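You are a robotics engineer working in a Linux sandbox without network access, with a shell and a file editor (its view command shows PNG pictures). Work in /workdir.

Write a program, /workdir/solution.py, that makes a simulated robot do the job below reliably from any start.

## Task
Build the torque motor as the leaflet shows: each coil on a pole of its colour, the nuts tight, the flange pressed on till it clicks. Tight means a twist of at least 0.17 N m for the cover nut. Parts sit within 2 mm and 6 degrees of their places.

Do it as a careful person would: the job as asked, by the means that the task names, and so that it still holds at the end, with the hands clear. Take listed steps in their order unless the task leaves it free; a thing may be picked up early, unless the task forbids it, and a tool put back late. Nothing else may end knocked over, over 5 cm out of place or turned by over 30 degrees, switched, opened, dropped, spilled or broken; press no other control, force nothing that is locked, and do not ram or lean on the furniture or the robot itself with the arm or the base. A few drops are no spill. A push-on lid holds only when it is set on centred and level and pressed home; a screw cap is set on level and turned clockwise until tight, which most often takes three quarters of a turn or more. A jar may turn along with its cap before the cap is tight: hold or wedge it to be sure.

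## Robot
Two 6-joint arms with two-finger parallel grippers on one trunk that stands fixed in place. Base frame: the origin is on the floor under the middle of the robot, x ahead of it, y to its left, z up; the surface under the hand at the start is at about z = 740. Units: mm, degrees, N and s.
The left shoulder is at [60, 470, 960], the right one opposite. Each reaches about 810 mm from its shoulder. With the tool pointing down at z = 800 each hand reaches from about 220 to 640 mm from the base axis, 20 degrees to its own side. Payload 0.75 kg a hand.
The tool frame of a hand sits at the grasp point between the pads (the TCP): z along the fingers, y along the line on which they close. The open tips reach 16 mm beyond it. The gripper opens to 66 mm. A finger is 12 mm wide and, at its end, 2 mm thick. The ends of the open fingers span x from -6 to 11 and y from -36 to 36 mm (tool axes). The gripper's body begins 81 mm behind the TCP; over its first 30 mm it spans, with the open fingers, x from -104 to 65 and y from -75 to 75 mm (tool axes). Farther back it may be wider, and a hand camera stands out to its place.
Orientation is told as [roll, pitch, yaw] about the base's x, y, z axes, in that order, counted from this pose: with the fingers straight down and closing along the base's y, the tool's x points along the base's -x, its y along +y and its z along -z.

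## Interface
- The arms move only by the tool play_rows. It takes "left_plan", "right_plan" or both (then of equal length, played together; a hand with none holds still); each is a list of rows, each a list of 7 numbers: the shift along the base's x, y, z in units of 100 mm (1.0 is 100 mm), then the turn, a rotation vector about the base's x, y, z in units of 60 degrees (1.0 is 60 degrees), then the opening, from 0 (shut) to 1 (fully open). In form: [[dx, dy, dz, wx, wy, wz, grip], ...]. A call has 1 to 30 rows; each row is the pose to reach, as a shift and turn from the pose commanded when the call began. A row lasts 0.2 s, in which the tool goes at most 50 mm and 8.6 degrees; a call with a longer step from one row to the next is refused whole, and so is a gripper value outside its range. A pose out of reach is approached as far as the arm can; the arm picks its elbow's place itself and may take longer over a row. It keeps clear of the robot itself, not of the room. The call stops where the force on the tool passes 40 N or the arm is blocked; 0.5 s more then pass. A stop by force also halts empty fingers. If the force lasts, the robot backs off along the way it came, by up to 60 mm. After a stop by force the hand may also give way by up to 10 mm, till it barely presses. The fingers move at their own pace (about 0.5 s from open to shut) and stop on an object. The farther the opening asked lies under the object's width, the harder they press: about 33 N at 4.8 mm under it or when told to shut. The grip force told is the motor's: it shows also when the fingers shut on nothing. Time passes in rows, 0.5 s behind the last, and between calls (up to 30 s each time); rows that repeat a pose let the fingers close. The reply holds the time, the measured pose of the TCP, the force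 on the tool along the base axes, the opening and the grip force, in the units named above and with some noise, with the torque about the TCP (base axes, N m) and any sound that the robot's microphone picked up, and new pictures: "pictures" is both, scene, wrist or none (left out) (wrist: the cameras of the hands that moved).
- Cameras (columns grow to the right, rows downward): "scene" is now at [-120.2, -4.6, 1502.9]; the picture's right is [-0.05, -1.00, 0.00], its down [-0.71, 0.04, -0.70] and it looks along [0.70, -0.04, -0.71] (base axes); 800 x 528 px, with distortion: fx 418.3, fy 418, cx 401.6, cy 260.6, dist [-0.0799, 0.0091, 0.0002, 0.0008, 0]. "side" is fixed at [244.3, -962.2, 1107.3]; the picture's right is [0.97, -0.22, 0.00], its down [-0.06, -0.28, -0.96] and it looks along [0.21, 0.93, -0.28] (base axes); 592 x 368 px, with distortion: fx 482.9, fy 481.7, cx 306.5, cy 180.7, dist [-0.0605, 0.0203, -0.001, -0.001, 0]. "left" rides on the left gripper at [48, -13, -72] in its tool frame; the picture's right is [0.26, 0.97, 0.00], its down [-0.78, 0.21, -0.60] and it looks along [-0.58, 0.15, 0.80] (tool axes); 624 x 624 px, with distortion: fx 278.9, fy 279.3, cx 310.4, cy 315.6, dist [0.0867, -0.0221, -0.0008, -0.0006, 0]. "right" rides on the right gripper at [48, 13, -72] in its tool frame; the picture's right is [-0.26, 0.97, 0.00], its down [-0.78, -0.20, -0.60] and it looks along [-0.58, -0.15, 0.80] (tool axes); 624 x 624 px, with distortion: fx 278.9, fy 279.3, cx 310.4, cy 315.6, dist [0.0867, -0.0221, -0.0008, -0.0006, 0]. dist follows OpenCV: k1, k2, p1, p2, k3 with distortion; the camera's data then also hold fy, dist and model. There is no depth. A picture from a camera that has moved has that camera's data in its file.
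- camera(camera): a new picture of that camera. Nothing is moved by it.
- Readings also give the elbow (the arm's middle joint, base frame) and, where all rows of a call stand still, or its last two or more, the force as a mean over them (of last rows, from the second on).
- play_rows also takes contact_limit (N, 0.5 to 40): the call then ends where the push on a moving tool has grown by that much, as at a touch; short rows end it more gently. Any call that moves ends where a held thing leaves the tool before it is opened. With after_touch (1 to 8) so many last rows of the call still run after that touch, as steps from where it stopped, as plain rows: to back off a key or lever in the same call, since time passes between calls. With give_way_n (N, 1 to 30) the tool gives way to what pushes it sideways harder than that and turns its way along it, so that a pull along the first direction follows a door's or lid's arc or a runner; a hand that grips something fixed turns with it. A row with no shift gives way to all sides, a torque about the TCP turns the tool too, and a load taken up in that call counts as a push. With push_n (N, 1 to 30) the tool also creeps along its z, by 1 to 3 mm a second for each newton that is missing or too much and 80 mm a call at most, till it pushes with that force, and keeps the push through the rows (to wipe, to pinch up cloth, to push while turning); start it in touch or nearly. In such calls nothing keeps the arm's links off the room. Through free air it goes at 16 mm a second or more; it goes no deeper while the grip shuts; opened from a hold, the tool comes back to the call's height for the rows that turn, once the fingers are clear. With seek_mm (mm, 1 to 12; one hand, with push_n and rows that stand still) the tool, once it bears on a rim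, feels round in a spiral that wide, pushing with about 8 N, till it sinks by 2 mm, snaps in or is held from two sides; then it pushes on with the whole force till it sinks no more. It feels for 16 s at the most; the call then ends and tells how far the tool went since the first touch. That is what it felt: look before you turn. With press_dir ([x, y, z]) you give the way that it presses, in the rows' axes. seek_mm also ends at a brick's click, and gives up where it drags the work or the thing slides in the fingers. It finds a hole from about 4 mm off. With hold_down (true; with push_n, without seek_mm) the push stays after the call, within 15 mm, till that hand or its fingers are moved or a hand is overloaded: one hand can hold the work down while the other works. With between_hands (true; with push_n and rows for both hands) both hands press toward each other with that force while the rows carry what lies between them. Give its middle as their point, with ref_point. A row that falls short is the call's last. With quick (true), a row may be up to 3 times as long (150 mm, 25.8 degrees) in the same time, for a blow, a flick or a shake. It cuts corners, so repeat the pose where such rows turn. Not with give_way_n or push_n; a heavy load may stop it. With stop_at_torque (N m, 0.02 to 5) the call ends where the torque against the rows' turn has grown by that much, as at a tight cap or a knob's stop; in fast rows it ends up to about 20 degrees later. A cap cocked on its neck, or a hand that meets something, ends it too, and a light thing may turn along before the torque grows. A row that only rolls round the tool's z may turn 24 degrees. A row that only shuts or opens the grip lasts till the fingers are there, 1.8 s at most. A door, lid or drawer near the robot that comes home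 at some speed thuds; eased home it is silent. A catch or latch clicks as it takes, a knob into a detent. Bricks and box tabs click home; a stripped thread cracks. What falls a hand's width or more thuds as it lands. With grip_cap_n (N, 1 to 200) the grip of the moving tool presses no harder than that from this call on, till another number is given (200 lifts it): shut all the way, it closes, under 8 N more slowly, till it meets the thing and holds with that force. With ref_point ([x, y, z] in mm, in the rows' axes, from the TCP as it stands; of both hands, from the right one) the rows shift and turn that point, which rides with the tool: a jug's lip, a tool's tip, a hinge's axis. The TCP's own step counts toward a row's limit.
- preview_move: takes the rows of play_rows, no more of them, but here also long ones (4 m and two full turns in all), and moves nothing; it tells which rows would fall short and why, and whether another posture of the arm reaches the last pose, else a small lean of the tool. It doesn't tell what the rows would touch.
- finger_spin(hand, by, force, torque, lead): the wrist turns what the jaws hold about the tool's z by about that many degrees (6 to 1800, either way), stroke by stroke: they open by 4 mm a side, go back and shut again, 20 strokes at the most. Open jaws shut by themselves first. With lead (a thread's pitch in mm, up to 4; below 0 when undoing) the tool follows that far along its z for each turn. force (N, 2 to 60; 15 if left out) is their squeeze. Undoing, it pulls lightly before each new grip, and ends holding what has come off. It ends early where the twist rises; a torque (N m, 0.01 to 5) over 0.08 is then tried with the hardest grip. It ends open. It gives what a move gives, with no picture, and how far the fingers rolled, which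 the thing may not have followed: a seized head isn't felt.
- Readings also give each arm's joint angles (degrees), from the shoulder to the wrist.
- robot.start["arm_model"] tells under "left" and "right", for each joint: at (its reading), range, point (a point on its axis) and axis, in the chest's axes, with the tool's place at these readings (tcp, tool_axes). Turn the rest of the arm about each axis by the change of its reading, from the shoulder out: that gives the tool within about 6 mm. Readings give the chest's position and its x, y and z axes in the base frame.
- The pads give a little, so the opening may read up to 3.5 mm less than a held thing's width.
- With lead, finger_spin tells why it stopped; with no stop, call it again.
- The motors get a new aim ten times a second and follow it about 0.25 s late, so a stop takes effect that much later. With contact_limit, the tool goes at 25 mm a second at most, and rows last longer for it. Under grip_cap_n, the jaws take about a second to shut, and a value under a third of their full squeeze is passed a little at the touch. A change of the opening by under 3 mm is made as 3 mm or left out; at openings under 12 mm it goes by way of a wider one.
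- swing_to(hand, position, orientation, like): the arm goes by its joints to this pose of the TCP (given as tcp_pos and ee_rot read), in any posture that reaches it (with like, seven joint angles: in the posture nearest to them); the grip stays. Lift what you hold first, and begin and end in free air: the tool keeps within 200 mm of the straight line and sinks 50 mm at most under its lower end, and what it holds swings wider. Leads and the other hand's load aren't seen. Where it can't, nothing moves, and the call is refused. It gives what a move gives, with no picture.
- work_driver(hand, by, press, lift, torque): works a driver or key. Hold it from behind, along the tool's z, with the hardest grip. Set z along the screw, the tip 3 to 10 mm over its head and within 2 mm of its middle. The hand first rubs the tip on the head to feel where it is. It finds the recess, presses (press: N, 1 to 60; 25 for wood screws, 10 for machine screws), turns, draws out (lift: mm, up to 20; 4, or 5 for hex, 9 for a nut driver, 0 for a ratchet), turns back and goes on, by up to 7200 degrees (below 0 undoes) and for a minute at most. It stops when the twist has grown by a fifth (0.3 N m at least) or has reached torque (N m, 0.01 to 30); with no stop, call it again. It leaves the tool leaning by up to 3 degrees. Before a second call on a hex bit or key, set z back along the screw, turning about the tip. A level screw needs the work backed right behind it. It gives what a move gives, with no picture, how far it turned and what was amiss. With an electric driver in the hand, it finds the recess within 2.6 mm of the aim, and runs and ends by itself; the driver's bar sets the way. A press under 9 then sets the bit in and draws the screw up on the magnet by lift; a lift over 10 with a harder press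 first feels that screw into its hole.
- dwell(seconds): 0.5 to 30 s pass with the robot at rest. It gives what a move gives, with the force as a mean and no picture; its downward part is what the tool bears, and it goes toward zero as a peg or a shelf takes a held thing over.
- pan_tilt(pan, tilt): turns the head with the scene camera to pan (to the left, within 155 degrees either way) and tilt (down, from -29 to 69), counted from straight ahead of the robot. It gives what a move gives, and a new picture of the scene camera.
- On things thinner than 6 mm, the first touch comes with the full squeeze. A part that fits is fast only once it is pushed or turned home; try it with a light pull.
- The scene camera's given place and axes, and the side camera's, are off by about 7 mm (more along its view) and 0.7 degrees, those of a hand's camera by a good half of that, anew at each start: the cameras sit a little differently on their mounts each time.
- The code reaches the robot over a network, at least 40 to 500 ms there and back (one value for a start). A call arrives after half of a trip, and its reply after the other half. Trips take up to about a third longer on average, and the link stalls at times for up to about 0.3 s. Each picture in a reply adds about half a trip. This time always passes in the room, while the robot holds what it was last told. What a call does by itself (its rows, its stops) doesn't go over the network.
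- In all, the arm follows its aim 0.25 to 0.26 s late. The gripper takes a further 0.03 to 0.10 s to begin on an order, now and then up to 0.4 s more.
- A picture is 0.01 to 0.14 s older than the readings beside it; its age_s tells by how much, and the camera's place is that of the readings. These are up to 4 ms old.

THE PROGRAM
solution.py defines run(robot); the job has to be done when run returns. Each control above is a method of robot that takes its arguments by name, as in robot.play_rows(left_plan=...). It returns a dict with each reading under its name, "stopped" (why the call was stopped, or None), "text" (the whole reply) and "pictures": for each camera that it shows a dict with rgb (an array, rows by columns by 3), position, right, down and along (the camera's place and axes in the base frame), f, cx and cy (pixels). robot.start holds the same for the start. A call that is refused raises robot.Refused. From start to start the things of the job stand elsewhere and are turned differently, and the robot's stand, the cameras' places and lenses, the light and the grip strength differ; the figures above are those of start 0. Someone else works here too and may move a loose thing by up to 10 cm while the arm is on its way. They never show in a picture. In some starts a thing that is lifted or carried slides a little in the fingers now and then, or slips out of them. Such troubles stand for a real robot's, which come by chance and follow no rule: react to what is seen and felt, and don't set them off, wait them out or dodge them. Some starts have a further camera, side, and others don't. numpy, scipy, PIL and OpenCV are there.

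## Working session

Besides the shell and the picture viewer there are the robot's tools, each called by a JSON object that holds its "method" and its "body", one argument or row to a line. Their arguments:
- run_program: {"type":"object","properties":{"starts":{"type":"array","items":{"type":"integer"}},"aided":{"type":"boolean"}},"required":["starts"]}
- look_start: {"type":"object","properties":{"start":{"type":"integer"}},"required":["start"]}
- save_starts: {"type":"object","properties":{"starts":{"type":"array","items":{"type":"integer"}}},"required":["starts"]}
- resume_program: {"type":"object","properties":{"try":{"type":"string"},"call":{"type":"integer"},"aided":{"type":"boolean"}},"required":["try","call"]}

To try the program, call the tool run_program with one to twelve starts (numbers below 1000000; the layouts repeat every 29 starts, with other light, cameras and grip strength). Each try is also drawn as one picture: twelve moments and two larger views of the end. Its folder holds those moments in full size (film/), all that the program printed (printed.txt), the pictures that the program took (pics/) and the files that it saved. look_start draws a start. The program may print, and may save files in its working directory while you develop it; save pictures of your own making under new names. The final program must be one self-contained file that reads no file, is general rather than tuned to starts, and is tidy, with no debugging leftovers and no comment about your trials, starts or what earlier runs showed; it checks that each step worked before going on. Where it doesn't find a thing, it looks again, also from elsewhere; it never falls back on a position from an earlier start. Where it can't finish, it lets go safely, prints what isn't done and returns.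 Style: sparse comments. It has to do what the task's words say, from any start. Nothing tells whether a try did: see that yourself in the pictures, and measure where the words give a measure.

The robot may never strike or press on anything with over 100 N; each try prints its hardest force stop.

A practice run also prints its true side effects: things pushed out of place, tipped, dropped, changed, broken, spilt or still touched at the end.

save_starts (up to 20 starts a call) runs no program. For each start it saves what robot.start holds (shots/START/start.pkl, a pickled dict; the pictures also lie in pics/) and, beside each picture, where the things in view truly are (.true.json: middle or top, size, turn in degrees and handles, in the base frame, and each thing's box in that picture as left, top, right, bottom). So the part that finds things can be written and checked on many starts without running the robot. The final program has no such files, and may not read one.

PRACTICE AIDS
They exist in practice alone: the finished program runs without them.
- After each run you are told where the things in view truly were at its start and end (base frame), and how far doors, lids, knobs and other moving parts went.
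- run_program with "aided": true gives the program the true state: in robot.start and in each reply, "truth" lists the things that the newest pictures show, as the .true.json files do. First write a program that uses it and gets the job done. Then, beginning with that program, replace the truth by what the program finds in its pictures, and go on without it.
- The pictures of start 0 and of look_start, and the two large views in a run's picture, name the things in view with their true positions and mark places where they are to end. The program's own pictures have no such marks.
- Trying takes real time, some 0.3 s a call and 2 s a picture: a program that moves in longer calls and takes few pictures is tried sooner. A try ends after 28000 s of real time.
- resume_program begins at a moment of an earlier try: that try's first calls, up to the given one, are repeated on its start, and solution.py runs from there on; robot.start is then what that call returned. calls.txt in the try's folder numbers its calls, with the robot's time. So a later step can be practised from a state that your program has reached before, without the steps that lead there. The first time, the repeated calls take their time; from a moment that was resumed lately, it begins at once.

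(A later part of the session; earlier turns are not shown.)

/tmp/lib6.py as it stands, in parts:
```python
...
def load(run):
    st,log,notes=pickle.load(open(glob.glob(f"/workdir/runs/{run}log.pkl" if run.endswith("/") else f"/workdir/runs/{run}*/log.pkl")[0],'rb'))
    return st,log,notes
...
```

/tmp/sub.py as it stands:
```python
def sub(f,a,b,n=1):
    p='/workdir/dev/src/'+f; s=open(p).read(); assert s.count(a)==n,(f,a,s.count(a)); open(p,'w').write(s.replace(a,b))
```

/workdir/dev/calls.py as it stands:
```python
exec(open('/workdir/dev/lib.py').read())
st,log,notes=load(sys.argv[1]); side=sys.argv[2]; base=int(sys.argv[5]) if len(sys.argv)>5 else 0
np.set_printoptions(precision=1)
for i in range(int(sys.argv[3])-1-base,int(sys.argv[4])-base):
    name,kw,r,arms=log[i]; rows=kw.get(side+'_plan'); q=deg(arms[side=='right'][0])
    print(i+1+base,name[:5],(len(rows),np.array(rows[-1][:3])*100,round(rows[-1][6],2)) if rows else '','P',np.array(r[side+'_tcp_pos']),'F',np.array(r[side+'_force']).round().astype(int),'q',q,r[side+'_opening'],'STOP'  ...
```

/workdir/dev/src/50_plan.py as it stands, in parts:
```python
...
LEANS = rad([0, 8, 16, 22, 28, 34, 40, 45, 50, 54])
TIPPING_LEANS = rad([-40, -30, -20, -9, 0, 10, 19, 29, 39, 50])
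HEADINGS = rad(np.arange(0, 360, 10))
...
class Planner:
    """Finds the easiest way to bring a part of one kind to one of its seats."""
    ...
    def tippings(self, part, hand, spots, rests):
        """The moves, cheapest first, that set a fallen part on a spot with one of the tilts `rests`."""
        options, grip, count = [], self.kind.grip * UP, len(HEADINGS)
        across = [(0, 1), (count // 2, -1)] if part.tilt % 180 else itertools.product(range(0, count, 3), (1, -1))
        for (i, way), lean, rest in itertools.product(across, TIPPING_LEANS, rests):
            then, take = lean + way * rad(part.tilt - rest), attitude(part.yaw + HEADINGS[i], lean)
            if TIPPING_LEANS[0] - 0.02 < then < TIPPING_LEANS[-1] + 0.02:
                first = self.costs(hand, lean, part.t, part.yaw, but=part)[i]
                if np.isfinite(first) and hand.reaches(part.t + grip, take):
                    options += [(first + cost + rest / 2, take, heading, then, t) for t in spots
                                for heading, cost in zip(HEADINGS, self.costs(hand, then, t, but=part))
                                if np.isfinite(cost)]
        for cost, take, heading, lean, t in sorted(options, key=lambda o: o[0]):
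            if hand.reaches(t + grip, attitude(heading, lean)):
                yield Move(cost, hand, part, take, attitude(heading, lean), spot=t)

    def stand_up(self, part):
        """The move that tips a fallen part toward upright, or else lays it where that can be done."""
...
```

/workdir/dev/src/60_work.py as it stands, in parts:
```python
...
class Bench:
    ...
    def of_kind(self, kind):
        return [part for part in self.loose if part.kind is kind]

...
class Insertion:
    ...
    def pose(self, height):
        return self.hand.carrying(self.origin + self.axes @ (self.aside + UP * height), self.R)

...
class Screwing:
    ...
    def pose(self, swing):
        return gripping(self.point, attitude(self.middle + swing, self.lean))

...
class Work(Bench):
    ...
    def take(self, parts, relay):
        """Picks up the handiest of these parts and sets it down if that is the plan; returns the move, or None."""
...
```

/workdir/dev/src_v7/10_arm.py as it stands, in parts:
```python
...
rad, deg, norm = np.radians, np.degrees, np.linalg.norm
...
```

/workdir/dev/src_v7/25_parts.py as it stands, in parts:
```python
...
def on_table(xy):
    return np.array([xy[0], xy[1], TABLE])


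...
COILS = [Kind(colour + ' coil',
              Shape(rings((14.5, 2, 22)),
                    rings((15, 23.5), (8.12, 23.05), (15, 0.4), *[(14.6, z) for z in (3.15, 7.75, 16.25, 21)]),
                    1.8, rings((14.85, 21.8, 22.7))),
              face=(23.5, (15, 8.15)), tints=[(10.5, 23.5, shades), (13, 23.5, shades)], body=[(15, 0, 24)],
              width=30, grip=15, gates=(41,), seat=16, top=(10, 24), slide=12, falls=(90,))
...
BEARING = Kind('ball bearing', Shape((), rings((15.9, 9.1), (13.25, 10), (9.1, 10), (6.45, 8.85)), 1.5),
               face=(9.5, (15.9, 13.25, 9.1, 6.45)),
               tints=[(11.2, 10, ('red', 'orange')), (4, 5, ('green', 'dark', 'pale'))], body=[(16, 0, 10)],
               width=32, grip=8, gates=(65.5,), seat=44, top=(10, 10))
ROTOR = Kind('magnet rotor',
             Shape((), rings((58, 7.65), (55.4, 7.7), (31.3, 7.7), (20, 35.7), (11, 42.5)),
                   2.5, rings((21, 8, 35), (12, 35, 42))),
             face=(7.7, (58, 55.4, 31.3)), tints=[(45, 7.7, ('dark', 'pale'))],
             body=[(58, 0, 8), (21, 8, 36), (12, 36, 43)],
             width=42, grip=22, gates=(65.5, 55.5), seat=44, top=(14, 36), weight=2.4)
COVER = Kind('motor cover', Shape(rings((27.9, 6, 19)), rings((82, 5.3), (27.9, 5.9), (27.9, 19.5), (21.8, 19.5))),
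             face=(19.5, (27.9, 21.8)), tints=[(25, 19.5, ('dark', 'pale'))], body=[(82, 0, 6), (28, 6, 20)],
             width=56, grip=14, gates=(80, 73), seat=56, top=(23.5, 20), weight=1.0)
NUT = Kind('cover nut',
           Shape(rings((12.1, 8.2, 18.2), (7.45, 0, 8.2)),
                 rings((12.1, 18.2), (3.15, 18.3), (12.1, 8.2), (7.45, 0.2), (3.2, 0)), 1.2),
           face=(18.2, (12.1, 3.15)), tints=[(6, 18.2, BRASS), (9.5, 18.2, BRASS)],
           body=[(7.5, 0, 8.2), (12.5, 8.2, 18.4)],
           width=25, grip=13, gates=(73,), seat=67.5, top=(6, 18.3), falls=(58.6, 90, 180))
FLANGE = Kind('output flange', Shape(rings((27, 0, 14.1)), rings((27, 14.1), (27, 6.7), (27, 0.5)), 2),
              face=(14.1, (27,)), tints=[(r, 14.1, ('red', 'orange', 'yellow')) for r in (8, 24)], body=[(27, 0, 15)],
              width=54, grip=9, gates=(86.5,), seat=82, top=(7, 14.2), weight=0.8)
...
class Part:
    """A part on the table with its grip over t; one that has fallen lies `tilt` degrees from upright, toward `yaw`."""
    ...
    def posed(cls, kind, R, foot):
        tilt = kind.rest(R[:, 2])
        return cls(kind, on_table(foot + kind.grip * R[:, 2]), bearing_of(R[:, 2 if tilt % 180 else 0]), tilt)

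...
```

```bash
cd /workdir; cat dev/src/25_parts.py; cat dev/src/40_motor.py
```

```text
# ---------------------------------------------------------------- the parts

def rings(*sizes, at=(0, 0)):
    return [(at[0], at[1], *size) for size in sizes]


def on_table(xy):
    return np.array([xy[0], xy[1], TABLE])


POLES = [polar(46, k * np.pi / 3) for k in range(6)]
STUDS = [polar(70, np.pi / 2 + k * 2 * np.pi / 3) for k in range(3)]
CENTRE = np.zeros(3)


@dataclass(eq=False)
class Kind:
    """A kind of part. Heights count from its foot; `gates` and `seat` from the table."""
    name: str
    shape: Shape
    face: tuple     # height and radii of the circles seen from above
    tints: list     # radius, height and possible colours of rings on it
    body: list      # radius, bottom and top of the cylinders that it fills
    width: float    # between the pads
    grip: float     # height at which it is gripped
    gates: tuple    # heights of its foot where it meets something that it slides onto
    seat: float     # height of its foot where the sliding ends
    top: tuple      # radius and height at which the fingertips can press it down
    weight: float = 0.3
    slide: float = 0.0  # the last of the way, which it slides by itself
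    falls: tuple = ()   # tilts at which it can lie after a fall

    @property
    def radius(self):
        return max(r for r, _, _ in self.body)

    @property
    def height(self):
        return max(top for _, _, top in self.body)

    @property
    def opaque(self):
        """The body without the cover's clear plate."""
        return [cylinder for cylinder in self.body if cylinder[0] < 80]

    def rest(self, axis):
        """The nearest tilt at which it stays on the table."""
        return min((0, *self.falls), key=lambda tilt: abs(tilt - slant(axis)))

    def propped(self, axis):
        """The height of its foot above the table when it rests with its axis that way."""
        return max(r * norm(axis[:2]) - z * axis[2] for r, *ends in self.body for z in ends)

    def solids(self, t, margin=0.0):
        return [(t[0], t[1], r + margin, t[2] + z0, t[2] + z1) for r, z0, z1 in self.body]


COLOURS = {'red': ('red',), 'yellow': ('yellow', 'orange'), 'blue': ('blue',)}
BRASS = ('yellow', 'orange', 'pale')
COILS = [Kind(colour + ' coil',
              Shape(rings((14.5, 2, 22)),
                    rings((15, 23.5), (8.12, 23.05), (15, 0.4), *[(14.6, z) for z in (3.15, 7.75, 16.25, 21)]),
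                    1.8, rings((14.85, 21.8, 22.7))),
              face=(23.5, (15, 8.15)), tints=[(10.5, 23.5, shades), (13, 23.5, shades)], body=[(15, 0, 24)],
              width=30, grip=15, gates=(41,), seat=16, top=(10, 24), slide=12, falls=(90,))
         for colour, shades in COLOURS.items()]
BEARING = Kind('ball bearing', Shape((), rings((15.9, 9.1), (13.25, 10), (9.1, 10), (6.45, 8.85)), 1.5),
               face=(9.5, (15.9, 13.25, 9.1, 6.45)),
               tints=[(11.2, 10, ('red', 'orange')), (4, 5, ('green', 'dark', 'pale'))], body=[(16, 0, 10)],
               width=32, grip=8, gates=(65.5,), seat=44, top=(10, 10))
ROTOR = Kind('magnet rotor',
             Shape((), rings((58, 7.65), (55.4, 7.7), (31.3, 7.7), (20, 35.7), (11, 42.5)),
                   2.5, rings((21, 8, 35), (12, 35, 42))),
             face=(7.7, (58, 55.4, 31.3)), tints=[(45, 7.7, ('dark', 'pale'))],
             body=[(58, 0, 8), (21, 8, 36), (12, 36, 43)],
             width=42, grip=22, gates=(65.5, 55.5), seat=44, top=(14, 36), weight=2.4)
COVER = Kind('motor cover', Shape(rings((27.9, 6, 19)), rings((82, 5.3), (27.9, 5.9), (27.9, 19.5), (21.8, 19.5))),
             face=(19.5, (27.9, 21.8)), tints=[(25, 19.5, ('dark', 'pale'))], body=[(82, 0, 6), (28, 6, 20)],
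             width=56, grip=14, gates=(80, 73), seat=56, top=(23.5, 20), weight=1.0)
NUT = Kind('cover nut',
           Shape(rings((12.1, 8.2, 18.2), (7.45, 0, 8.2)),
                 rings((12.1, 18.2), (3.15, 18.3), (12.1, 8.2), (7.45, 0.2), (3.2, 0)), 1.2),
           face=(18.2, (12.1, 3.15)), tints=[(6, 18.2, BRASS), (9.5, 18.2, BRASS)],
           body=[(7.5, 0, 8.2), (12.5, 8.2, 18.4)],
           width=25, grip=13, gates=(73,), seat=67.5, top=(6, 18.3), falls=(58.6, 90, 180))
FLANGE = Kind('output flange', Shape(rings((27, 0, 14.1)), rings((27, 14.1), (27, 6.7), (27, 0.5)), 2),
              face=(14.1, (27,)), tints=[(r, 14.1, ('red', 'orange', 'yellow')) for r in (8, 24)], body=[(27, 0, 15)],
              width=54, grip=9, gates=(86.5,), seat=82, top=(7, 14.2), weight=0.8)
COVER_HOLES = Shape((), [(*stud[:2], 3.45, 4.9) for stud in STUDS], 1.2, rings((28, 6, 20)))
NUT_TIGHT, NUT_PITCH = 61.3, 1.0


@dataclass(eq=False)
class Part:
    """A part on the table with its grip over t; one that has fallen lies `tilt` degrees from upright, toward `yaw`."""
    kind: Kind
    t: np.ndarray
    yaw: float = 0.0
    tilt: float = 0.0

    @classmethod
    def posed(cls, kind, R, foot):
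        tilt = kind.rest(R[:, 2])
        return cls(kind, on_table(foot + kind.grip * R[:, 2]), bearing_of(R[:, 2 if tilt % 180 else 0]), tilt)

    def follow(self, picture, fit):
        """Takes its pose from a fit; False if that does not tell the cover's yaw."""
        twist = cover_yaw(picture, fit) if self.kind is COVER else 0.0
        seen = Part.posed(self.kind, fit.R @ turn(UP * (twist or 0.0)), fit.t)
        self.t, self.yaw, self.tilt = seen.t, seen.yaw, seen.tilt
        return twist is not None

    def pose(self):
        R = turn(UP * self.yaw) @ turn([0, rad(self.tilt), 0])
        return R, self.t - self.kind.grip * R[:, 2] * FLAT + self.kind.propped(R[:, 2]) * UP


def refine(picture, shape, R, near, shifts, swivel=0.01):
    """The fit of a shape at the best of the shifts from a place."""
    best = near + shifts[search(picture, shape, R, near, shifts).argmax()]
    return Fit(picture, shape, R, best, [2, 2, 3, 0.6, 0.6, swivel], pivot=UP * 12)


def locate(picture, part, reach):
    """The fit of a part near its place; its `rise` tells how far over the table that is."""
    (R, t), shifts = part.pose(), grid(span(reach, 1), span(reach, 1), [-3, 0, 3] if reach > 5 else [0])
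    fit = refine(picture, part.kind.shape, R, t, shifts, 8 if part.tilt % 180 else 0.01)
    fit.rise = fit.t[2] - t[2]
    fit.merit = fit.support * fit.in_view - abs(fit.rise) / 40
    return fit


def stands_free(picture, kind, fit):
    """Whether a fit is very good or has the table around it; drawings on the leaflet fail both."""
    tints = picture.tints(Part.posed(kind, fit.R, fit.t).t + circle(kind.radius + 8, 0, 48))
    on_table_top = norm(tints - np.median(picture.hand.table_tints, 0), axis=1) < 5
    return fit.support > 0.78 or on_table_top.sum() > len(tints) / 4


def fallen(picture, kind, places, least):
    """The fit of a part that lies fallen near one of these places, or None."""
    guesses, shifts = [], grid(span(8, 2), span(8, 2), [0])
    for near, tilt in itertools.product(places, kind.falls):
        for yaw in rad(np.arange(0, 360, 12 if tilt % 180 else 360)):
            scores = search(picture, kind.shape, *Part(kind, near, yaw, tilt).pose(), shifts, blur=1)
            guesses.append((scores.max(), Part(kind, near + shifts[scores.argmax()], yaw, tilt)))
    fits = [locate(picture, part, 2) for _, part in sorted(guesses, key=lambda g: -g[0])[:20]]
    fits = [fit for fit in fits if fit.merit > least and stands_free(picture, kind, fit)]
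    return max(fits, key=lambda fit: fit.merit, default=None)


def looks_like(picture, kind, fit, least):
    return fit.support > least and all(picture.colour(fit.t + circle(r, z) @ fit.R.T) in shades
                                       for r, z, shades in kind.tints)


def scan(picture, middle, reach):
    """The parts that a picture shows on the table around `middle`."""
    found, parts = [], []
    for kinds, most in ((COILS, 10), ([NUT], 8), ([BEARING], 3), ([FLANGE], 3), ([ROTOR], 2), ([COVER], 2)):
        for t in round_things(picture, *kinds[0].face, middle, reach, 1.5, most):
            fit = locate(picture, Part(kinds[0], t), 3)
            if fit.in_view > 0.55 and stands_free(picture, kinds[0], fit):
                found += [(fit.support, Part(kind, on_table(fit.t)))
                          for kind in kinds if looks_like(picture, kind, fit, 0.6)]
    for _, part in sorted(found, key=lambda f: -f[0]):
        if not any(overlap(part, other) for other in parts):
            parts.append(part)
    return parts


def overlap(a, b):
    return norm(a.t - b.t) < 0.8 * (a.kind.radius + b.kind.radius)


def cover_yaw(picture, fit, reach=60):
    """By how much the holes show the cover turned from its fit, or None if they don't show clearly."""
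    yaws = rad(span(reach, 0.25))
    scores = np.array([search(picture, COVER_HOLES, fit.R @ turn(UP * yaw), fit.t, CENTRE[None])[0] for yaw in yaws])
    best = yaws[scores.argmax()]
    rival = scores[np.abs(wrap(yaws - best, rad(120))) > rad(5)].max()
    return best if scores.max() > max(0.14, 1.7 * rival) else None


# ---------------------------------------------------------------- the motor and the arms' calibration

BASE_PLATE = Shape((), rings((81.8, 16), (81.8, 2)), 3, rings((81.8, 0, 16)))


def stator_body():
    body = rings((82, 0, 16), (9, 16, 44), (6, 44, 65.5))
    for pole in POLES:
        body += rings((8, 16, 41), at=pole)
    for stud in STUDS:
        body += rings((5.5, 16, 56), (3, 56, 73), at=stud)
    return body


def stator_outline(poles):
    solids = rings((9, 16, 43.7), (6, 43.7, 64.9))
    circles = rings((81.8, 15.95), (81.8, 2), (9, 43.7), (6, 64.9))
    for pole in POLES if poles else ():
        solids += rings((7.95, 16, 40.5), at=pole)
        circles += rings((19.55, 16), (7.95, 40.5), at=pole)
    for stud in STUDS:
        solids += rings((5.4, 16, 55.5), (3, 55.5, 72), at=stud)
        circles += rings((5.4, 55.5), (2, 73.1), at=stud)
    return solids, circles


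class Calibration:
    """Finds each arm's encoder offsets, and the stator's places (x, y, yaw), from what the hand cameras saw."""

    def __init__(self, hands):
        self.hands, self.sightings, self.places = hands, [], []

    def add(self, picture, fit, of_stator):
        spread = np.linalg.inv(fit.information + 1e-6 * np.eye(6)) * 4 + np.diag(np.r_[[0.7] * 3, rad([0.15] * 3)] ** 2)
        rows = list(range(6)) if of_stator else [2, 3, 4]
        weights = np.linalg.cholesky(np.linalg.inv(spread[np.ix_(rows, rows)])).T @ np.eye(6)[rows]
        P, R = picture.tool
        self.sightings.append((picture.hand, picture.q, R.T @ fit.R, (fit.t - P) @ R, weights,
                               len(self.places) - 1 if of_stator else None))

    def solve(self):
        for _ in range(3):
            x = np.concatenate([hand.offsets for hand in self.hands] + self.places)
            prior = np.r_[np.full(12, 1 / rad(1.6)), np.zeros(len(x) - 12)]
            A, b = [np.diag(prior + 1e-4)], [-prior * x]
            for hand, q, R_seen, t_seen, weights, index in self.sightings:
                P, R, J = hand.true(q)
                place = np.zeros(3) if index is None else self.places[index]
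                tilt = righting((R @ R_seen)[:, 2]).T if index is None else R @ R_seen @ turn(-UP * place[2])
                miss = weights @ np.r_[P + R @ t_seen - on_table(place), rotvec(tilt)]
                D, first = np.zeros((6, len(x))), 6 * self.hands.index(hand)
                D[:, first:first + 6] = np.vstack([J[:3] + np.cross(J[3:].T, R @ t_seen).T, J[3:]])
                if index is not None:
                    D[[0, 1, 5], 12 + 3 * index + np.arange(3)] = -1
                trust = 1 / np.sqrt(1 + miss @ miss / 30)
                A.append(trust * weights @ D)
                b.append(-trust * miss)
            x = x + np.linalg.lstsq(np.vstack(A), np.concatenate(b), rcond=None)[0]
            for k, hand in enumerate(self.hands):
                hand.offsets = x[6 * k:6 * k + 6]
            self.places = list(x[12:].reshape(-1, 3))
        for hand in self.hands:
            hand.update()


class Motor:
    """The stator, where it stands, and the parts that sit on it as (kind, foot in its own axes)."""

    def __init__(self, calibration):
        self.calibration, self.fitted = calibration, []
        self.votes = np.zeros((len(POLES), len(COLOURS)))

    @property
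    def t(self):
        return on_table(self.calibration.places[-1])

    @property
    def yaw(self):
        return self.calibration.places[-1][2]

    def at(self, point):
        return self.t + turn(UP * self.yaw) @ point

    def solids(self, but=None):
        own = stator_body() + [solid for kind, foot in self.fitted if foot is not but for solid in kind.solids(foot)]
        return [(*self.at([x, y, 0])[:2], r, TABLE + z0, TABLE + z1) for x, y, r, z0, z1 in own]

    def has(self, kind):
        return sum(k is kind for k, _ in self.fitted)

    def shape(self, masks=(), but=None):
        """The edges that show well on the motor as far as it is built."""
        (solids, circles), masks = stator_outline(poles=not self.has(ROTOR)), rings((81.8, 0, 16)) + list(masks)
        showing = [COVER, NUT] if self.has(COVER) else [ROTOR] if self.has(ROTOR) else COILS + [BEARING]
        for kind, foot in self.fitted:
            if foot is not but:
                masks += [(*foot[:2], r - 0.6, foot[2] + z0, foot[2] + z1 - 1) for r, z0, z1 in kind.opaque]
            if foot is not but and kind in showing:
                solids += [(*foot[:2], r, foot[2] + z0, foot[2] + z1) for _, _, r, z0, z1 in kind.shape.solids]
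                circles += [(*foot[:2], r, foot[2] + z) for _, _, r, z in kind.shape.circles]
        return Shape(solids, circles, 3, masks)

    def find(self, picture, near, reach, cell=1.5):
        """The best fit of the motor within `reach` of a place, or None; its outline repeats every third of a turn."""
        shape, shifts, fits = self.shape(), grid(span(6, 3), span(6, 3), [0]), []
        yaws = rad(np.arange(-60, 60, 4)) + (self.yaw if self.calibration.places else 0)
        for t in round_things(picture, 16, (81.8,), near, reach + 90, cell, 3):
            base = Fit(picture, BASE_PLATE, EYE, t, [6, 6, 6, 2, 2, 0.01], reaches=(6, 4, 3))
            guesses = []
            for R in (base.R @ turn(UP * yaw) for yaw in yaws):
                scores = search(picture, shape, R, base.t, shifts, blur=2)
                guesses.append((scores.max(), R, base.t + shifts[scores.argmax()]))
            fits += [Fit(picture, shape, R, t, [4, 4, 4, 2, 2, 2], reaches=(8, 6, 4, 3, 2, 2))
                     for _, R, t in sorted(guesses, key=lambda g: -g[0])[:5]]
        fit = max(fits, key=lambda fit: fit.support * fit.in_view, default=None)
        return fit if fit and fit.support > (0.4 if self.has(COVER) else 0.48) else None

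    def sight(self, picture, masks=()):
        """The motor's fit close to its known place, which holds unless the picture clearly tells otherwise."""
        shape, R, t = self.shape(masks), turn(UP * self.yaw), self.t
        known = Fit(picture, shape, R, t, [0.7, 0.7, 0.7, 0.25, 0.25, 0.4], pivot=UP * 40)
        for shifts, blur in ((grid(span(6, 2), span(6, 2), span(4, 2)), 2), (grid(*[span(2, 1)] * 3), 0)):
            t = t + shifts[search(picture, shape, R, t, shifts, blur).argmax()]
        found = Fit(picture, shape, R, t, [1.5, 1.5, 1.5, 0.5, 0.5, 0.7], pivot=UP * 40)
        fit = found if found.count > 100 and found.support > known.support else known
        if fit.count > 60 and fit.support < 0.3:
            raise Trouble('the motor is not where it was')
        return fit

    def note(self, picture, fit, leeway):
        """Learns from a fit; if it is off by more than `leeway`, the motor has moved."""
        yaw = bearing_of(fit.R[:, 0])
        if not self.calibration.places or norm((fit.t - self.t)[:2]) + 60 * abs(wrap(yaw - self.yaw)) > leeway:
            self.calibration.places.append(np.r_[fit.t[:2], yaw])
        self.calibration.add(picture, fit, True)
        self.calibration.solve()

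    def read_colours(self, picture, fit):
        for votes, pole in zip(self.votes, POLES):
            P = pole + circle(16.5, 16.2)
            P = P[~hidden(P, (picture.t - fit.t) @ fit.R, self.shape().masks)]
            colour = picture.colour(fit.t + P @ fit.R.T)
            votes += [colour in shades for shades in COLOURS.values()]

    def free_seats(self, kind):
        if kind in COILS:
            seats = [pole for pole, votes in zip(POLES, self.votes) if COILS[votes.argmax()] is kind]
        else:
            seats = STUDS if kind is NUT else [CENTRE]
        return [seat for seat in seats if not any(k is kind and norm((foot - seat)[:2]) < 5 for k, foot in self.fitted)]
```

```bash
cd /workdir; sed -n 482,545p runs/035_start131/out.txt | cut -c1-220
```

```text
[679 1317s] rolled 40 [0.53 0.09 0.73] 23.7 -0.24 True 
[683 1321s]   sight motor stator t [587.38 -50.25 740.15] tilt [-0.15  0.07] yaw -34.7 sup 0.66/238 
[683 1321s] measured cover nut 61.3 [-0.9  -0.32  0.18] tilt 1.0 sup 0.83/139
[683 1321s] ===== cover nut
[683 1321s]   plan cover nut left lean 34 take -30 give -50 cost 26.6 [638.58 114.9 ] seat [-60.62 -35.     0.  ] cpu 0.1
[687 1332s]   fallen cover nut [637.33 114.98] -150 58.6 merit 0.58 
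[687 1332s]   confirm cover nut left True [638.58 114.9 ] [-0.48 -0.17]
[687 1332s]   plan cover nut left lean 34 take -30 give -50 cost 25.5 [638.09 114.73] seat [-60.62 -35.     0.  ] cpu 0.2
[689 1338s]   locate cover nut t [637.81 115.57 741.4 ] tilt [-0.48 -0.85] yaw 0.0 sup 0.86/140 
[690 1339s]   settle 0.7 0 [-1.01  0.31  0.62] [-0.16 -0.15  0.27]
[692 1341s]   settle 0.6 1 [-0.54  0.31 -0.25] [ 0.07 -0.07  0.15]
[695 1346s] STOPPED stopped in row 6 (left hand): the held thing left the tool; the commanded pose is now the measured one
[701 1354s]   map + [('cover nut', 755, 278)] - []
[705 1364s]   find motor stator t [587.43 -49.73 739.93] tilt [0.17 0.34] yaw -34.8 sup 0.72/549 
[707 1369s]   find motor stator t [588.16 -48.66 738.46] tilt [ 1.84 -0.16] yaw -34.3 sup 0.42/508 
[709 1377s]   find motor stator t [589.02 -51.19 738.06] tilt [-0.97 -1.82] yaw -35.1 sup 0.48/458 
[711 1382s]   find motor stator t [587.68 -48.53 737.77] tilt [ 1.58 -1.08] yaw -35.1 sup 0.46/522 
[713 1386s]   find motor stator t [586.79 -49.71 739.28] tilt [-0.    0.18] yaw -35.0 sup 0.73/558 
[713 1386s]   plan cover nut left lean 45 take -20 give -90 cost 46.2 [754.89 277.71] SPOT [363.53  38.33 740.  ] cpu 1.5
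[716 1397s]   fallen cover nut [762.39 278.64] -180 180 merit 0.91 
[716 1397s]   confirm cover nut left True [754.89 277.71] [7.5  0.93]
[716 1397s] TROUBLE Trouble no way was found to stand the cover nut up
[722 1410s]   find motor stator t [587.99 -50.04 738.97] tilt [ 0.13 -0.23] yaw -34.7 sup 0.64/552 
[724 1416s]   find motor stator t [587.81 -48.08 738.35] tilt [ 2.   -0.23] yaw -35.0 sup 0.43/505 
[726 1423s]   find motor stator t [588.21 -51.32 738.68] tilt [-0.77 -1.62] yaw -34.3 sup 0.47/462 
[728 1428s]   find motor stator t [587.51 -49.05 738.  ] tilt [ 1.45 -1.04] yaw -35.1 sup 0.47/520 
[730 1432s]   find motor stator t [587.19 -49.74 739.38] tilt [-0.03  0.07] yaw -35.0 sup 0.73/558 
[730 1432s] TROUBLE Trouble no way was found to stand the cover nut up
[733 1442s]   fallen cover nut [761.63 278.95] -180 180 merit 0.91 
[733 1442s]   confirm cover nut left True [762.39 278.64] [-0.76  0.31]
[739 1454s]   find motor stator t [586.73 -50.05 739.87] tilt [0.12 0.42] yaw -34.9 sup 0.70/549 
[741 1460s]   find motor stator t [587.27 -49.27 738.79] tilt [ 1.68 -0.01] yaw -34.8 sup 0.43/503 
[743 1468s]   find motor stator t [588.07 -51.72 738.51] tilt [-0.81 -1.59] yaw -34.2 sup 0.49/462 
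[745 1473s]   find motor stator t [588.28 -50.3  737.88] tilt [ 0.95 -1.6 ] yaw -34.6 sup 0.46/510 
[747 1477s]   find motor stator t [586.96 -50.05 739.38] tilt [-0.06  0.16] yaw -35.0 sup 0.73/557 
[747 1477s] TROUBLE Trouble no way was found to stand the cover nut up
[750 1486s]   fallen cover nut [761.06 278.9 ] -180 180 merit 0.93 
[750 1486s]   confirm cover nut left True [761.63 278.95] [-0.56 -0.05]
[756 1499s]   find motor stator t [586.68 -50.14 739.99] tilt [0.08 0.37] yaw -34.9 sup 0.72/551 
[758 1504s]   find motor stator t [587.66 -48.34 738.35] tilt [ 1.91 -0.15] yaw -34.2 sup 0.45/499 
[760 1512s]   find motor stator t [589.54 -51.82 738.17] tilt [-1.06 -2.1 ] yaw -35.2 sup 0.47/467 
[762 1517s]   find motor stator t [586.72 -50.69 738.5 ] tilt [ 0.91 -0.94] yaw -35.1 sup 0.47/510 
[764 1521s]   find motor stator t [587.1  -50.09 739.6 ] tilt [-0.02  0.1 ] yaw -35.1 sup 0.73/557 
[764 1521s]   plan cover nut left lean 50(50, -40) take -30 give 10 cost 105.3 [761.06 278.9 ] SPOT [375.53 122.33 740.  ] cpu 0.2
[767 1530s]   fallen cover nut [761.38 278.63] 180 180 merit 0.91 
[767 1530s]   confirm cover nut left True [761.06 278.9 ] [ 0.32 -0.27]
[767 1530s] TROUBLE Trouble no way was found to stand the cover nut up
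[773 1543s]   find motor stator t [586.69 -50.25 739.87] tilt [0.1  0.43] yaw -34.9 sup 0.72/551 
[775 1549s]   find motor stator t [587.73 -49.51 738.9 ] tilt [ 1.6  -0.11] yaw -34.2 sup 0.40/508 
[777 1556s]   find motor stator t [588.09 -51.47 738.83] tilt [-0.79 -1.61] yaw -34.2 sup 0.50/462 
[779 1561s]   find motor stator t [586.72 -50.92 738.63] tilt [ 0.85 -0.98] yaw -35.1 sup 0.49/509 
[781 1565s]   find motor stator t [586.68 -49.95 739.49] tilt [-0.08  0.12] yaw -35.1 sup 0.74/561 
[781 1565s] TROUBLE Trouble no way was found to stand the cover nut up
[784 1575s]   fallen cover nut [761.62 278.82] -180 180 merit 0.90 
[784 1575s]   confirm cover nut left True [761.38 278.63] [0.24 0.2 ]
[788 1583s] real time 1821 cpu 86 MB 198
```

View /workdir/runs/035_start131/film.png

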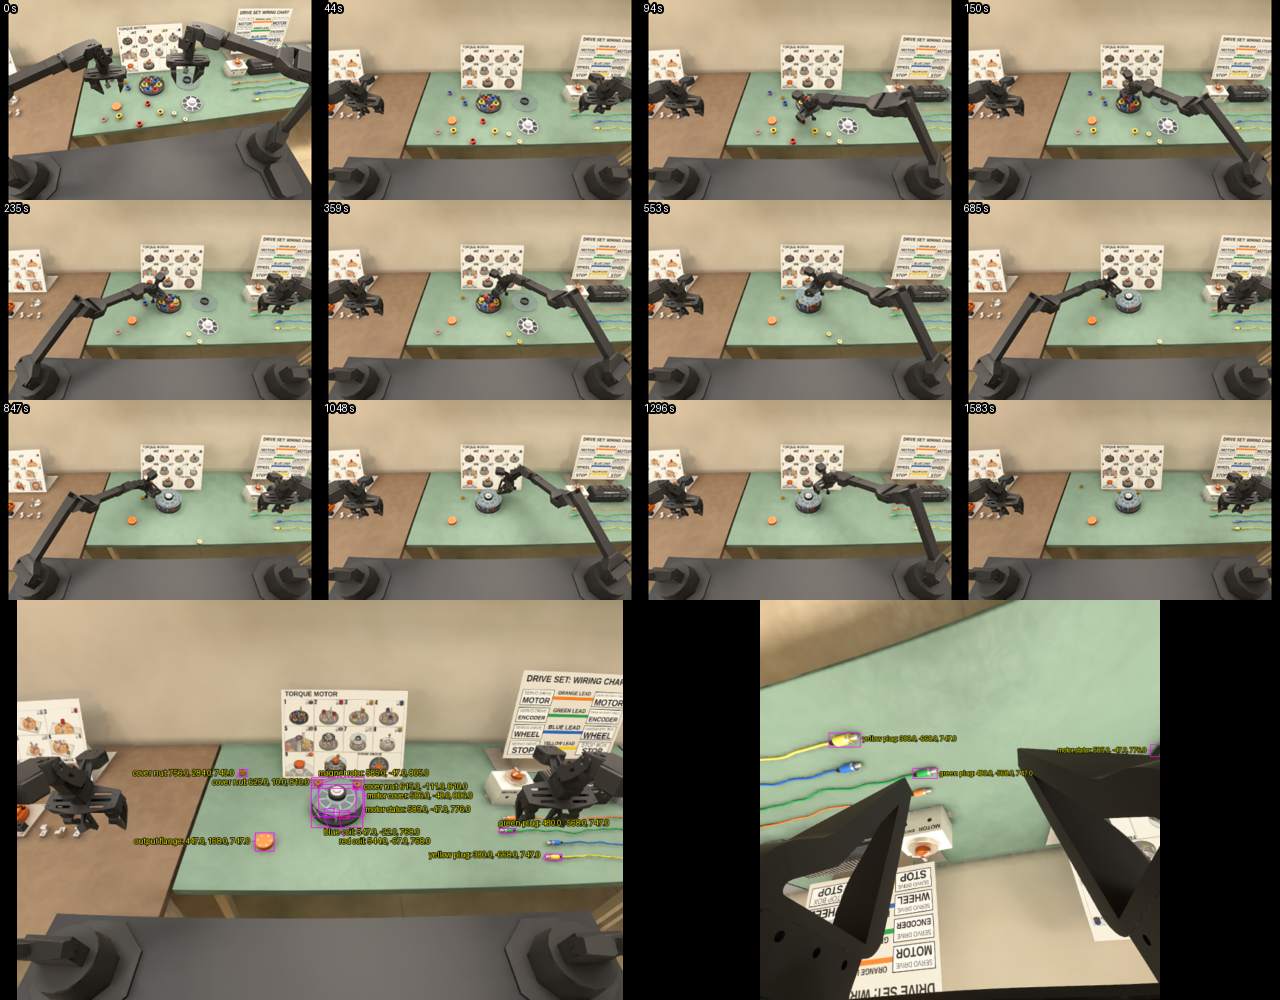

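```bash
cd /workdir; cp -r dev/src dev/src_v8; cat > /tmp/far.py <<'E'
import sys
exec(open(sys.argv[1]).read())
import types,time
st=pickle.load(open('/workdir/runs/035_start131/log.pkl','rb'))[0]
robot=types.SimpleNamespace(start=st)
class _In(pickle.Unpickler):
    def persistent_load(self,p): return robot if p[0]=='robot' else globals()[p[1]] if p[0]=='class' else next(k for k in COILS+[BEARING,ROTOR,COVER,NUT,FLANGE] if k.name==p[1])
for tilt in (180,90,58.6):
  for xy in ((700,280),(730,280),(750,280),(761.4,278.6),(775,280),(790,280),(700,100),(330,20),(280,100),(250,250)):
    out=[];t0=time.time()
    for yaw in ((0.1,0.3) if tilt==180 else np.arange(0,6.2,0.785)):
        w=_In(open('/workdir/runs/035_start131/snap_683.pkl','rb')).load()
        p=w.of_kind(NUT)[0]; p.t=on_table(xy); p.tilt=tilt; p.yaw=yaw; n=0
        try:
            while p.tilt and n<6:
                mv=Planner(w,NUT).stand_up(p); n+=1
                R=mv.give@mv.take.T@p.pose()[0]; q=Part.posed(NUT,R,mv.spot); p.t,p.yaw,p.tilt=mv.spot,q.yaw,q.tilt
            out.append(n)
        except Trouble: out.append(-n-1)
    print(tilt,xy,out,round(time.time()-t0,1),flush=True)
E
cat dev/src/*.py > /tmp/libA.py; echo "import pickle" >> /tmp/libA.py; python /tmp/far.py /tmp/libA.py
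```

```text
180 (700, 280) [3, 3] 1.8
180 (730, 280) [3, 3] 1.8
180 (750, 280) [3, 3] 1.8
180 (761.4, 278.6) [3, 3] 1.8
180 (775, 280) [-1, -1] 0.5
180 (790, 280) [-1, -1] 0.5
180 (700, 100) [-1, -1] 0.4
180 (330, 20) [3, 3] 1.8
180 (280, 100) [2, 3] 1.7
180 (250, 250) [2, 2] 1.5
90 (700, 280) [3, -1, -1, 1, 1, -1, -1, 3] 4.0
90 (730, 280) [3, -1, -1, 1, 1, -1, -1, 2] 3.4
90 (750, 280) [2, -1, -1, -1, 1, -1, -1, -1] 2.3
90 (761.4, 278.6) [-1, -1, -1, -1, -1, -1, -1, -1] 1.6
90 (775, 280) [-1, -1, -1, -1, -1, -1, -1, -1] 1.5
90 (790, 280) [-1, -1, -1, -1, -1, -1, -1, -1] 1.6
90 (700, 100) [-1, -1, -1, -1, -1, -1, -1, -1] 1.6
90 (330, 20) [2, 1, 1, 2, 1, 2, 1, 1] 6.3
90 (280, 100) [1, 1, 2, 2, 2, 2, 1, 1] 5.5
90 (250, 250) [1, 1, 2, 2, 2, 2, 2, 1] 4.3
58.6 (700, 280) [2, -1, -1, 1, 1, -1, -1, 2] 2.7
58.6 (730, 280) [2, -1, -1, 1, 1, -1, -1, 2] 2.6
58.6 (750, 280) [2, -1, -1, -1, 1, -1, -1, -1] 2.0
58.6 (761.4, 278.6) [-1, -1, -1, -1, -1, -1, -1, -1] 1.5
58.6 (775, 280) [-1, -1, -1, -1, -1, -1, -1, -1] 1.6
58.6 (790, 280) [-1, -1, -1, -1, -1, -1, -1, -1] 1.6
58.6 (700, 100) [-1, -1, -1, -1, -1, -1, -1, -1] 1.6
58.6 (330, 20) [1, 1, 1, 1, 1, 1, 1, 1] 3.3
58.6 (280, 100) [1, 1, 1, 1, 1, 1, 1, 1] 2.8
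58.6 (250, 250) [1, 1, 2, 2, 1, 2, 1, 1] 3.4
```

```bash
cd /workdir; python - <<'E'
exec(open('/tmp/sub.py').read())
f='dev/src/50_plan.py'
sub(f,"TIPPING_LEANS = rad([-40, -30, -20, -9, 0, 10, 19, 29, 39, 50])","TIPPING_LEANS = rad([-40, -30, -20, -9, 0, 10, 19, 29, 39, 45, 50, 54])")
sub(f,"itertools.product(range(0, count, 3), (1, -1))","itertools.product(range(count), (1, -1))")
E
cat dev/src/*.py > /tmp/libB.py; echo "import pickle" >> /tmp/libB.py; python /tmp/far.py /tmp/libB.py; cat /tmp/sub.py
```

```text
180 (700, 280) [3, 3] 1.8
180 (730, 280) [3, 3] 1.8
180 (750, 280) [3, 3] 1.7
180 (761.4, 278.6) [3, 3] 1.7
180 (775, 280) [-1, -1] 0.4
180 (790, 280) [-1, -1] 0.4
180 (700, 100) [-1, -1] 0.5
180 (330, 20) [3, 3] 1.9
180 (280, 100) [2, 3] 1.8
180 (250, 250) [2, 2] 1.6
90 (700, 280) [3, -1, -1, 1, 1, -1, -1, 3] 4.3
90 (730, 280) [3, -1, -1, 1, 1, -1, -1, 2] 3.7
90 (750, 280) [2, -1, -1, -1, 1, -1, -1, -1] 2.4
90 (761.4, 278.6) [-1, -1, -1, -1, -1, -1, -1, -1] 1.6
90 (775, 280) [-1, -1, -1, -1, -1, -1, -1, -1] 1.7
90 (790, 280) [-1, -1, -1, -1, -1, -1, -1, -1] 1.6
90 (700, 100) [-1, -1, -1, -1, -1, -1, -1, -1] 1.6
90 (330, 20) [2, 1, 1, 2, 1, 2, 1, 1] 6.2
90 (280, 100) [1, 1, 2, 2, 2, 2, 1, 1] 5.4
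90 (250, 250) [1, 1, 2, 2, 2, 2, 2, 1] 4.3
58.6 (700, 280) [2, -1, -1, 1, 1, -1, -1, 2] 2.7
58.6 (730, 280) [2, -1, -1, 1, 1, -1, -1, 2] 2.6
58.6 (750, 280) [2, -1, -1, -1, 1, -1, -1, -1] 2.1
58.6 (761.4, 278.6) [-1, -1, -1, -1, -1, -1, -1, -1] 1.5
58.6 (775, 280) [-1, -1, -1, -1, -1, -1, -1, -1] 1.5
58.6 (790, 280) [-1, -1, -1, -1, -1, -1, -1, -1] 1.5
58.6 (700, 100) [-1, -1, -1, -1, -1, -1, -1, -1] 1.5
58.6 (330, 20) [1, 1, 1, 1, 1, 1, 1, 1] 3.3
58.6 (280, 100) [1, 1, 1, 1, 1, 1, 1, 1] 2.9
58.6 (250, 250) [1, 1, 2, 2, 1, 2, 1, 1] 3.3
def sub(f,a,b,n=1):
    p='/workdir/dev/src/'+f; s=open(p).read(); assert s.count(a)==n,(f,a,s.count(a)); open(p,'w').write(s.replace(a,b))Traceback (most recent call last):
  File "<stdin>", line 3, in <module>
  File "<string>", line 2, in sub
FileNotFoundError: [Errno 2] No such file or directory: '/workdir/dev/src/dev/src/50_plan.py'
```

```bash
cd /workdir; python - <<'E'
exec(open('/tmp/sub.py').read())
f='50_plan.py'
sub(f,"TIPPING_LEANS = rad([-40, -30, -20, -9, 0, 10, 19, 29, 39, 50])","TIPPING_LEANS = rad([-40, -30, -20, -9, 0, 10, 19, 29, 39, 45, 50, 54])")
sub(f,"itertools.product(range(0, count, 3), (1, -1))","itertools.product(range(count), (1, -1))")
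E
cat dev/src/*.py > /tmp/libB.py; echo "import pickle" >> /tmp/libB.py; python /tmp/far.py /tmp/libB.py
```

```text
180 (700, 280) [3, 3] 2.2
180 (730, 280) [3, 3] 2.1
180 (750, 280) [3, 3] 2.1
180 (761.4, 278.6) [3, 3] 2.0
180 (775, 280) [-1, -1] 0.6
180 (790, 280) [-1, -1] 0.6
180 (700, 100) [-1, -1] 0.6
180 (330, 20) [3, 3] 2.4
180 (280, 100) [3, 3] 2.3
180 (250, 250) [2, 2] 1.9
90 (700, 280) [3, -1, -1, 1, 1, -1, -1, 3] 4.5
90 (730, 280) [3, -1, -1, 1, 1, -1, -1, 2] 3.8
90 (750, 280) [2, -1, -1, -1, 1, -1, -1, -1] 2.4
90 (761.4, 278.6) [2, -1, -1, -1, 1, -1, -1, -1] 2.5
90 (775, 280) [-1, -1, -1, -1, -1, -1, -1, -1] 1.6
90 (790, 280) [-1, -1, -1, -1, -1, -1, -1, -1] 1.6
90 (700, 100) [-1, -1, -1, -1, -1, -1, -1, -1] 1.6
90 (330, 20) [2, 1, 1, 2, 1, 2, 1, 1] 6.6
90 (280, 100) [1, 1, 2, 2, 2, 2, 1, 1] 5.6
90 (250, 250) [1, 1, 2, 2, 2, 2, 2, 1] 4.4
58.6 (700, 280) [2, -1, -1, 1, 1, -1, -1, 2] 3.0
58.6 (730, 280) [2, -1, -1, 1, 1, -1, -1, 2] 3.0
58.6 (750, 280) [2, -1, -1, -1, 1, -1, -1, -1] 2.3
58.6 (761.4, 278.6) [2, -1, -1, -1, 1, -1, -1, -1] 2.2
58.6 (775, 280) [-1, -1, -1, -1, -1, -1, -1, -1] 1.6
58.6 (790, 280) [-1, -1, -1, -1, -1, -1, -1, -1] 1.6
58.6 (700, 100) [-1, -1, -1, -1, -1, -1, -1, -1] 1.6
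58.6 (330, 20) [1, 1, 1, 1, 1, 1, 1, 1] 3.8
58.6 (280, 100) [1, 1, 1, 1, 1, 1, 1, 1] 3.1
58.6 (250, 250) [1, 1, 2, 2, 1, 2, 1, 1] 3.5
```

```bash
cd /workdir; grep -n -E "TROUBLE|STOPPED|plan|confirm|held" runs/035_start127/out.txt | grep -v torque | tail -50 | cut -c1-230
```

```text
527:[728 1380s]   held cover nut t [ 387.97 -216.08  779.  ] tilt [ 59.4  -69.12] yaw -150.0 sup 0.57/87 
528:[729 1381s] STOPPED stopped in row 3 (right hand): the force on the tool passed its limit at 47 N (the readings are from after the stop); the commande
529:[731 1384s] STOPPED stopped in row 8 (right hand): the force on the tool passed its limit at 40 N (the readings are from after the stop); the commande
530:[736 1394s]   held cover nut t [439.57 -73.92 776.61] tilt [-139.27 -111.55] yaw -179.6 sup 0.74/89 
536:[755 1431s]   plan cover nut right lean 50(50, -40) take -30 give 40 cost 82.1 [438.71 -75.56] SPOT [ 378.1  -222.97  740.  ] cpu 0.3
538:[757 1435s]   confirm cover nut right True [438.71 -75.56] [0.74 0.08]
539:[757 1435s]   plan cover nut right lean 50(50, -40) take -30 give 40 cost 82.1 [439.45 -75.49] SPOT [ 378.1  -222.97  740.  ] cpu 0.3
543:[765 1454s]   held cover nut t [ 389.32 -214.21  779.44] tilt [ 59.4  -69.08] yaw -51.2 sup 0.71/90 
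544:[766 1455s] STOPPED stopped in row 3 (right hand): the force on the tool passed its limit at 40 N (the readings are from after the stop); the commande
545:[768 1459s] STOPPED stopped in row 9 (right hand): the force on the tool passed its limit at 44 N (the readings are from after the stop); the commande
546:[772 1468s]   held cover nut t [439.74 -75.32 778.19] tilt [-44.39 173.59] yaw -179.8 sup 0.77/91 
552:[791 1504s]   plan cover nut right lean 40(-40, 50) take 150 give 20 cost 83.2 [439.22 -74.3 ] SPOT [378.1  -78.97 740.  ] cpu 0.4
554:[793 1508s]   confirm cover nut right True [439.22 -74.3 ] [0.03 0.11]
555:[793 1508s]   plan cover nut right lean 40(-40, 50) take 150 give 20 cost 83.2 [439.25 -74.19] SPOT [378.1  -78.97 740.  ] cpu 0.4
559:[810 1538s]   held cover nut t [360.4  -84.03 769.01] tilt [-30.05  84.57] yaw 110.0 sup 0.65/113 
560:[816 1544s]   plan cover nut right lean 9(-9, 22) take 20 give 90 cost 40.8 [377.86 -78.55] SPOT [378.1  -78.97 740.  ] cpu 0.4
562:[818 1551s]   confirm cover nut right True [377.86 -78.55] [-0.65  1.86]
563:[818 1551s]   plan cover nut right lean 9(-9, 22) take 21 give 90 cost 40.7 [377.2 -76.7] SPOT [378.1  -78.97 740.  ] cpu 0.4
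567:[831 1571s]   held cover nut t [379.94 -90.06 766.31] tilt [-60.54   0.12] yaw 89.7 sup 0.83/87 
568:[837 1578s]   plan cover nut left lean 29(29, -30) take -90 give -40 cost 16.5 [380.   -78.37] SPOT [402.1  185.03 740.  ] cpu 0.5
570:[841 1590s]   confirm cover nut left True [380.   -78.37] [2.14 0.17]
571:[841 1590s]   plan cover nut left lean 29(29, -30) take -89 give -40 cost 16.6 [382.14 -78.2 ] SPOT [402.1  185.03 740.  ] cpu 0.5
575:[849 1608s]   held cover nut t [401.31 184.17 754.12] tilt [0.2  0.53] yaw 141.2 sup 0.78/58 
576:[855 1614s]   plan cover nut left lean 0 take -40 give -60 cost 23.9 [399.78 186.49] SPOT [354.1    5.03 740.  ] cpu 1.2
578:[857 1620s]   confirm cover nut left True [399.78 186.49] [ 0.06 -0.84]
579:[857 1620s]   plan cover nut left lean 0 take -40 give -60 cost 23.9 [399.84 185.65] SPOT [354.1    5.03 740.  ] cpu 1.2
583:[865 1636s]   held cover nut t [355.36   3.59 759.1 ] tilt [-1.07 -1.37] yaw 121.3 sup 0.88/73 
584:[871 1642s]   plan cover nut right lean 8 take 60 give 20 cost 9.9 [353.92   5.08] seat [-60.62 -35.     0.  ] cpu 0.3
586:[874 1653s]   confirm cover nut right True [353.92   5.08] [0.82 0.49]
587:[874 1653s]   plan cover nut right lean 8 take 60 give 20 cost 8.9 [354.74   5.58] seat [-60.62 -35.     0.  ] cpu 0.3
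591:[882 1666s]   held cover nut t [511.93 -94.15 843.61] tilt [ 0.34 -0.58] yaw 81.5 sup 0.92/77 
593:[884 1668s]   held cover nut t [512.07 -95.9  821.26] tilt [-0.02 -0.7 ] yaw 81.6 sup 0.90/77 
601:[890 1674s]   held cover nut t [513.42 -95.84 807.63] tilt [ 0.07 -0.52] yaw 81.4 sup 0.97/78 
646:[944 1866s]   plan output flange left lean 40 take -70 give -50 cost 33.6 [483.04 220.59] seat [0. 0. 0.] cpu 0.1
647:[948 1875s]   confirm output flange left True [483.04 220.59] [-1.5  -1.07]
648:[948 1875s]   plan output flange left lean 40 take -70 give -50 cost 32.6 [481.54 219.53] seat [0. 0. 0.] cpu 0.1
652:[958 1894s]   held output flange t [543.83 -32.73 847.04] tilt [-0.7  -0.49] yaw 20.4 sup 0.83/114 
654:[960 1896s]   held output flange t [543.96 -34.77 838.36] tilt [-0.31 -0.87] yaw 20.5 sup 0.90/114 
687:[987 1921s] TROUBLE Trouble the output flange does not sit well in the fingers
688:[990 1929s]   held output flange t [479.55 220.93 760.88] tilt [1.34 0.77] yaw 0.2 sup 0.50/107 
694:[1010 1966s]   plan output flange left lean 0 take -30 give -50 cost 32.4 [483.63 218.79] SPOT [390.1   41.03 740.  ] cpu 1.1
695:[1013 1976s]   confirm output flange left True [483.63 218.79] [ 1.47 -2.1 ]
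696:[1013 1976s]   plan output flange left lean 0 take -30 give -50 cost 33.0 [485.1  216.69] SPOT [390.1   41.03 740.  ] cpu 1.1
700:[1021 1991s]   held output flange t [391.01  41.59 759.26] tilt [-0.01 -0.9 ] yaw -19.5 sup 0.81/123 
701:[1027 1998s]   plan output flange right lean 28 take 40 give 40 cost 19.0 [389.99  41.  ] seat [0. 0. 0.] cpu 0.2
702:[1030 2008s]   confirm output flange right True [389.99  41.  ] [ 0.35 -1.14]
703:[1030 2008s]   plan output flange right lean 28 take 40 give 40 cost 17.9 [390.34  39.86] seat [0. 0. 0.] cpu 0.2
707:[1038 2022s]   held output flange t [544.58 -34.33 842.26] tilt [0.05 0.14] yaw -19.4 sup 0.83/132 
709:[1040 2024s]   held output flange t [544.54 -34.17 837.04] tilt [ 0.14 -0.05] yaw -19.4 sup 0.83/132 
717:[1048 2030s]   held output flange t [542.78 -33.62 822.44] tilt [-0.    0.73] yaw -18.8 sup 0.79/131 
```

```bash
cd /workdir; python - <<'E'
import cv2,glob,json
im=cv2.imread('start0/pics/000_side.png'); print(im.shape)
cv2.imwrite('/tmp/m.png',cv2.resize(im,None,fx=2,fy=2,interpolation=cv2.INTER_CUBIC))
E
ls runs/035_start127/film; python dev/calls.py runs/035_start127/ right 724 732 2>&1 | cut -c1-250
```

```text
(368, 592, 3)
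00_0s.png
01_54s.png
02_107s.png
03_201s.png
04_317s.png
05_491s.png
06_710s.png
07_881s.png
08_1091s.png
09_1421s.png
10_1751s.png
11_2052s.png
Traceback (most recent call last):
  File "/workdir/dev/calls.py", line 2, in <module>
    st,log,notes=load(sys.argv[1]); side=sys.argv[2]; base=int(sys.argv[5]) if len(sys.argv)>5 else 0
                 ~~~~^^^^^^^^^^^^^
  File "<string>", line 20, in load
IndexError: list index out of range
```

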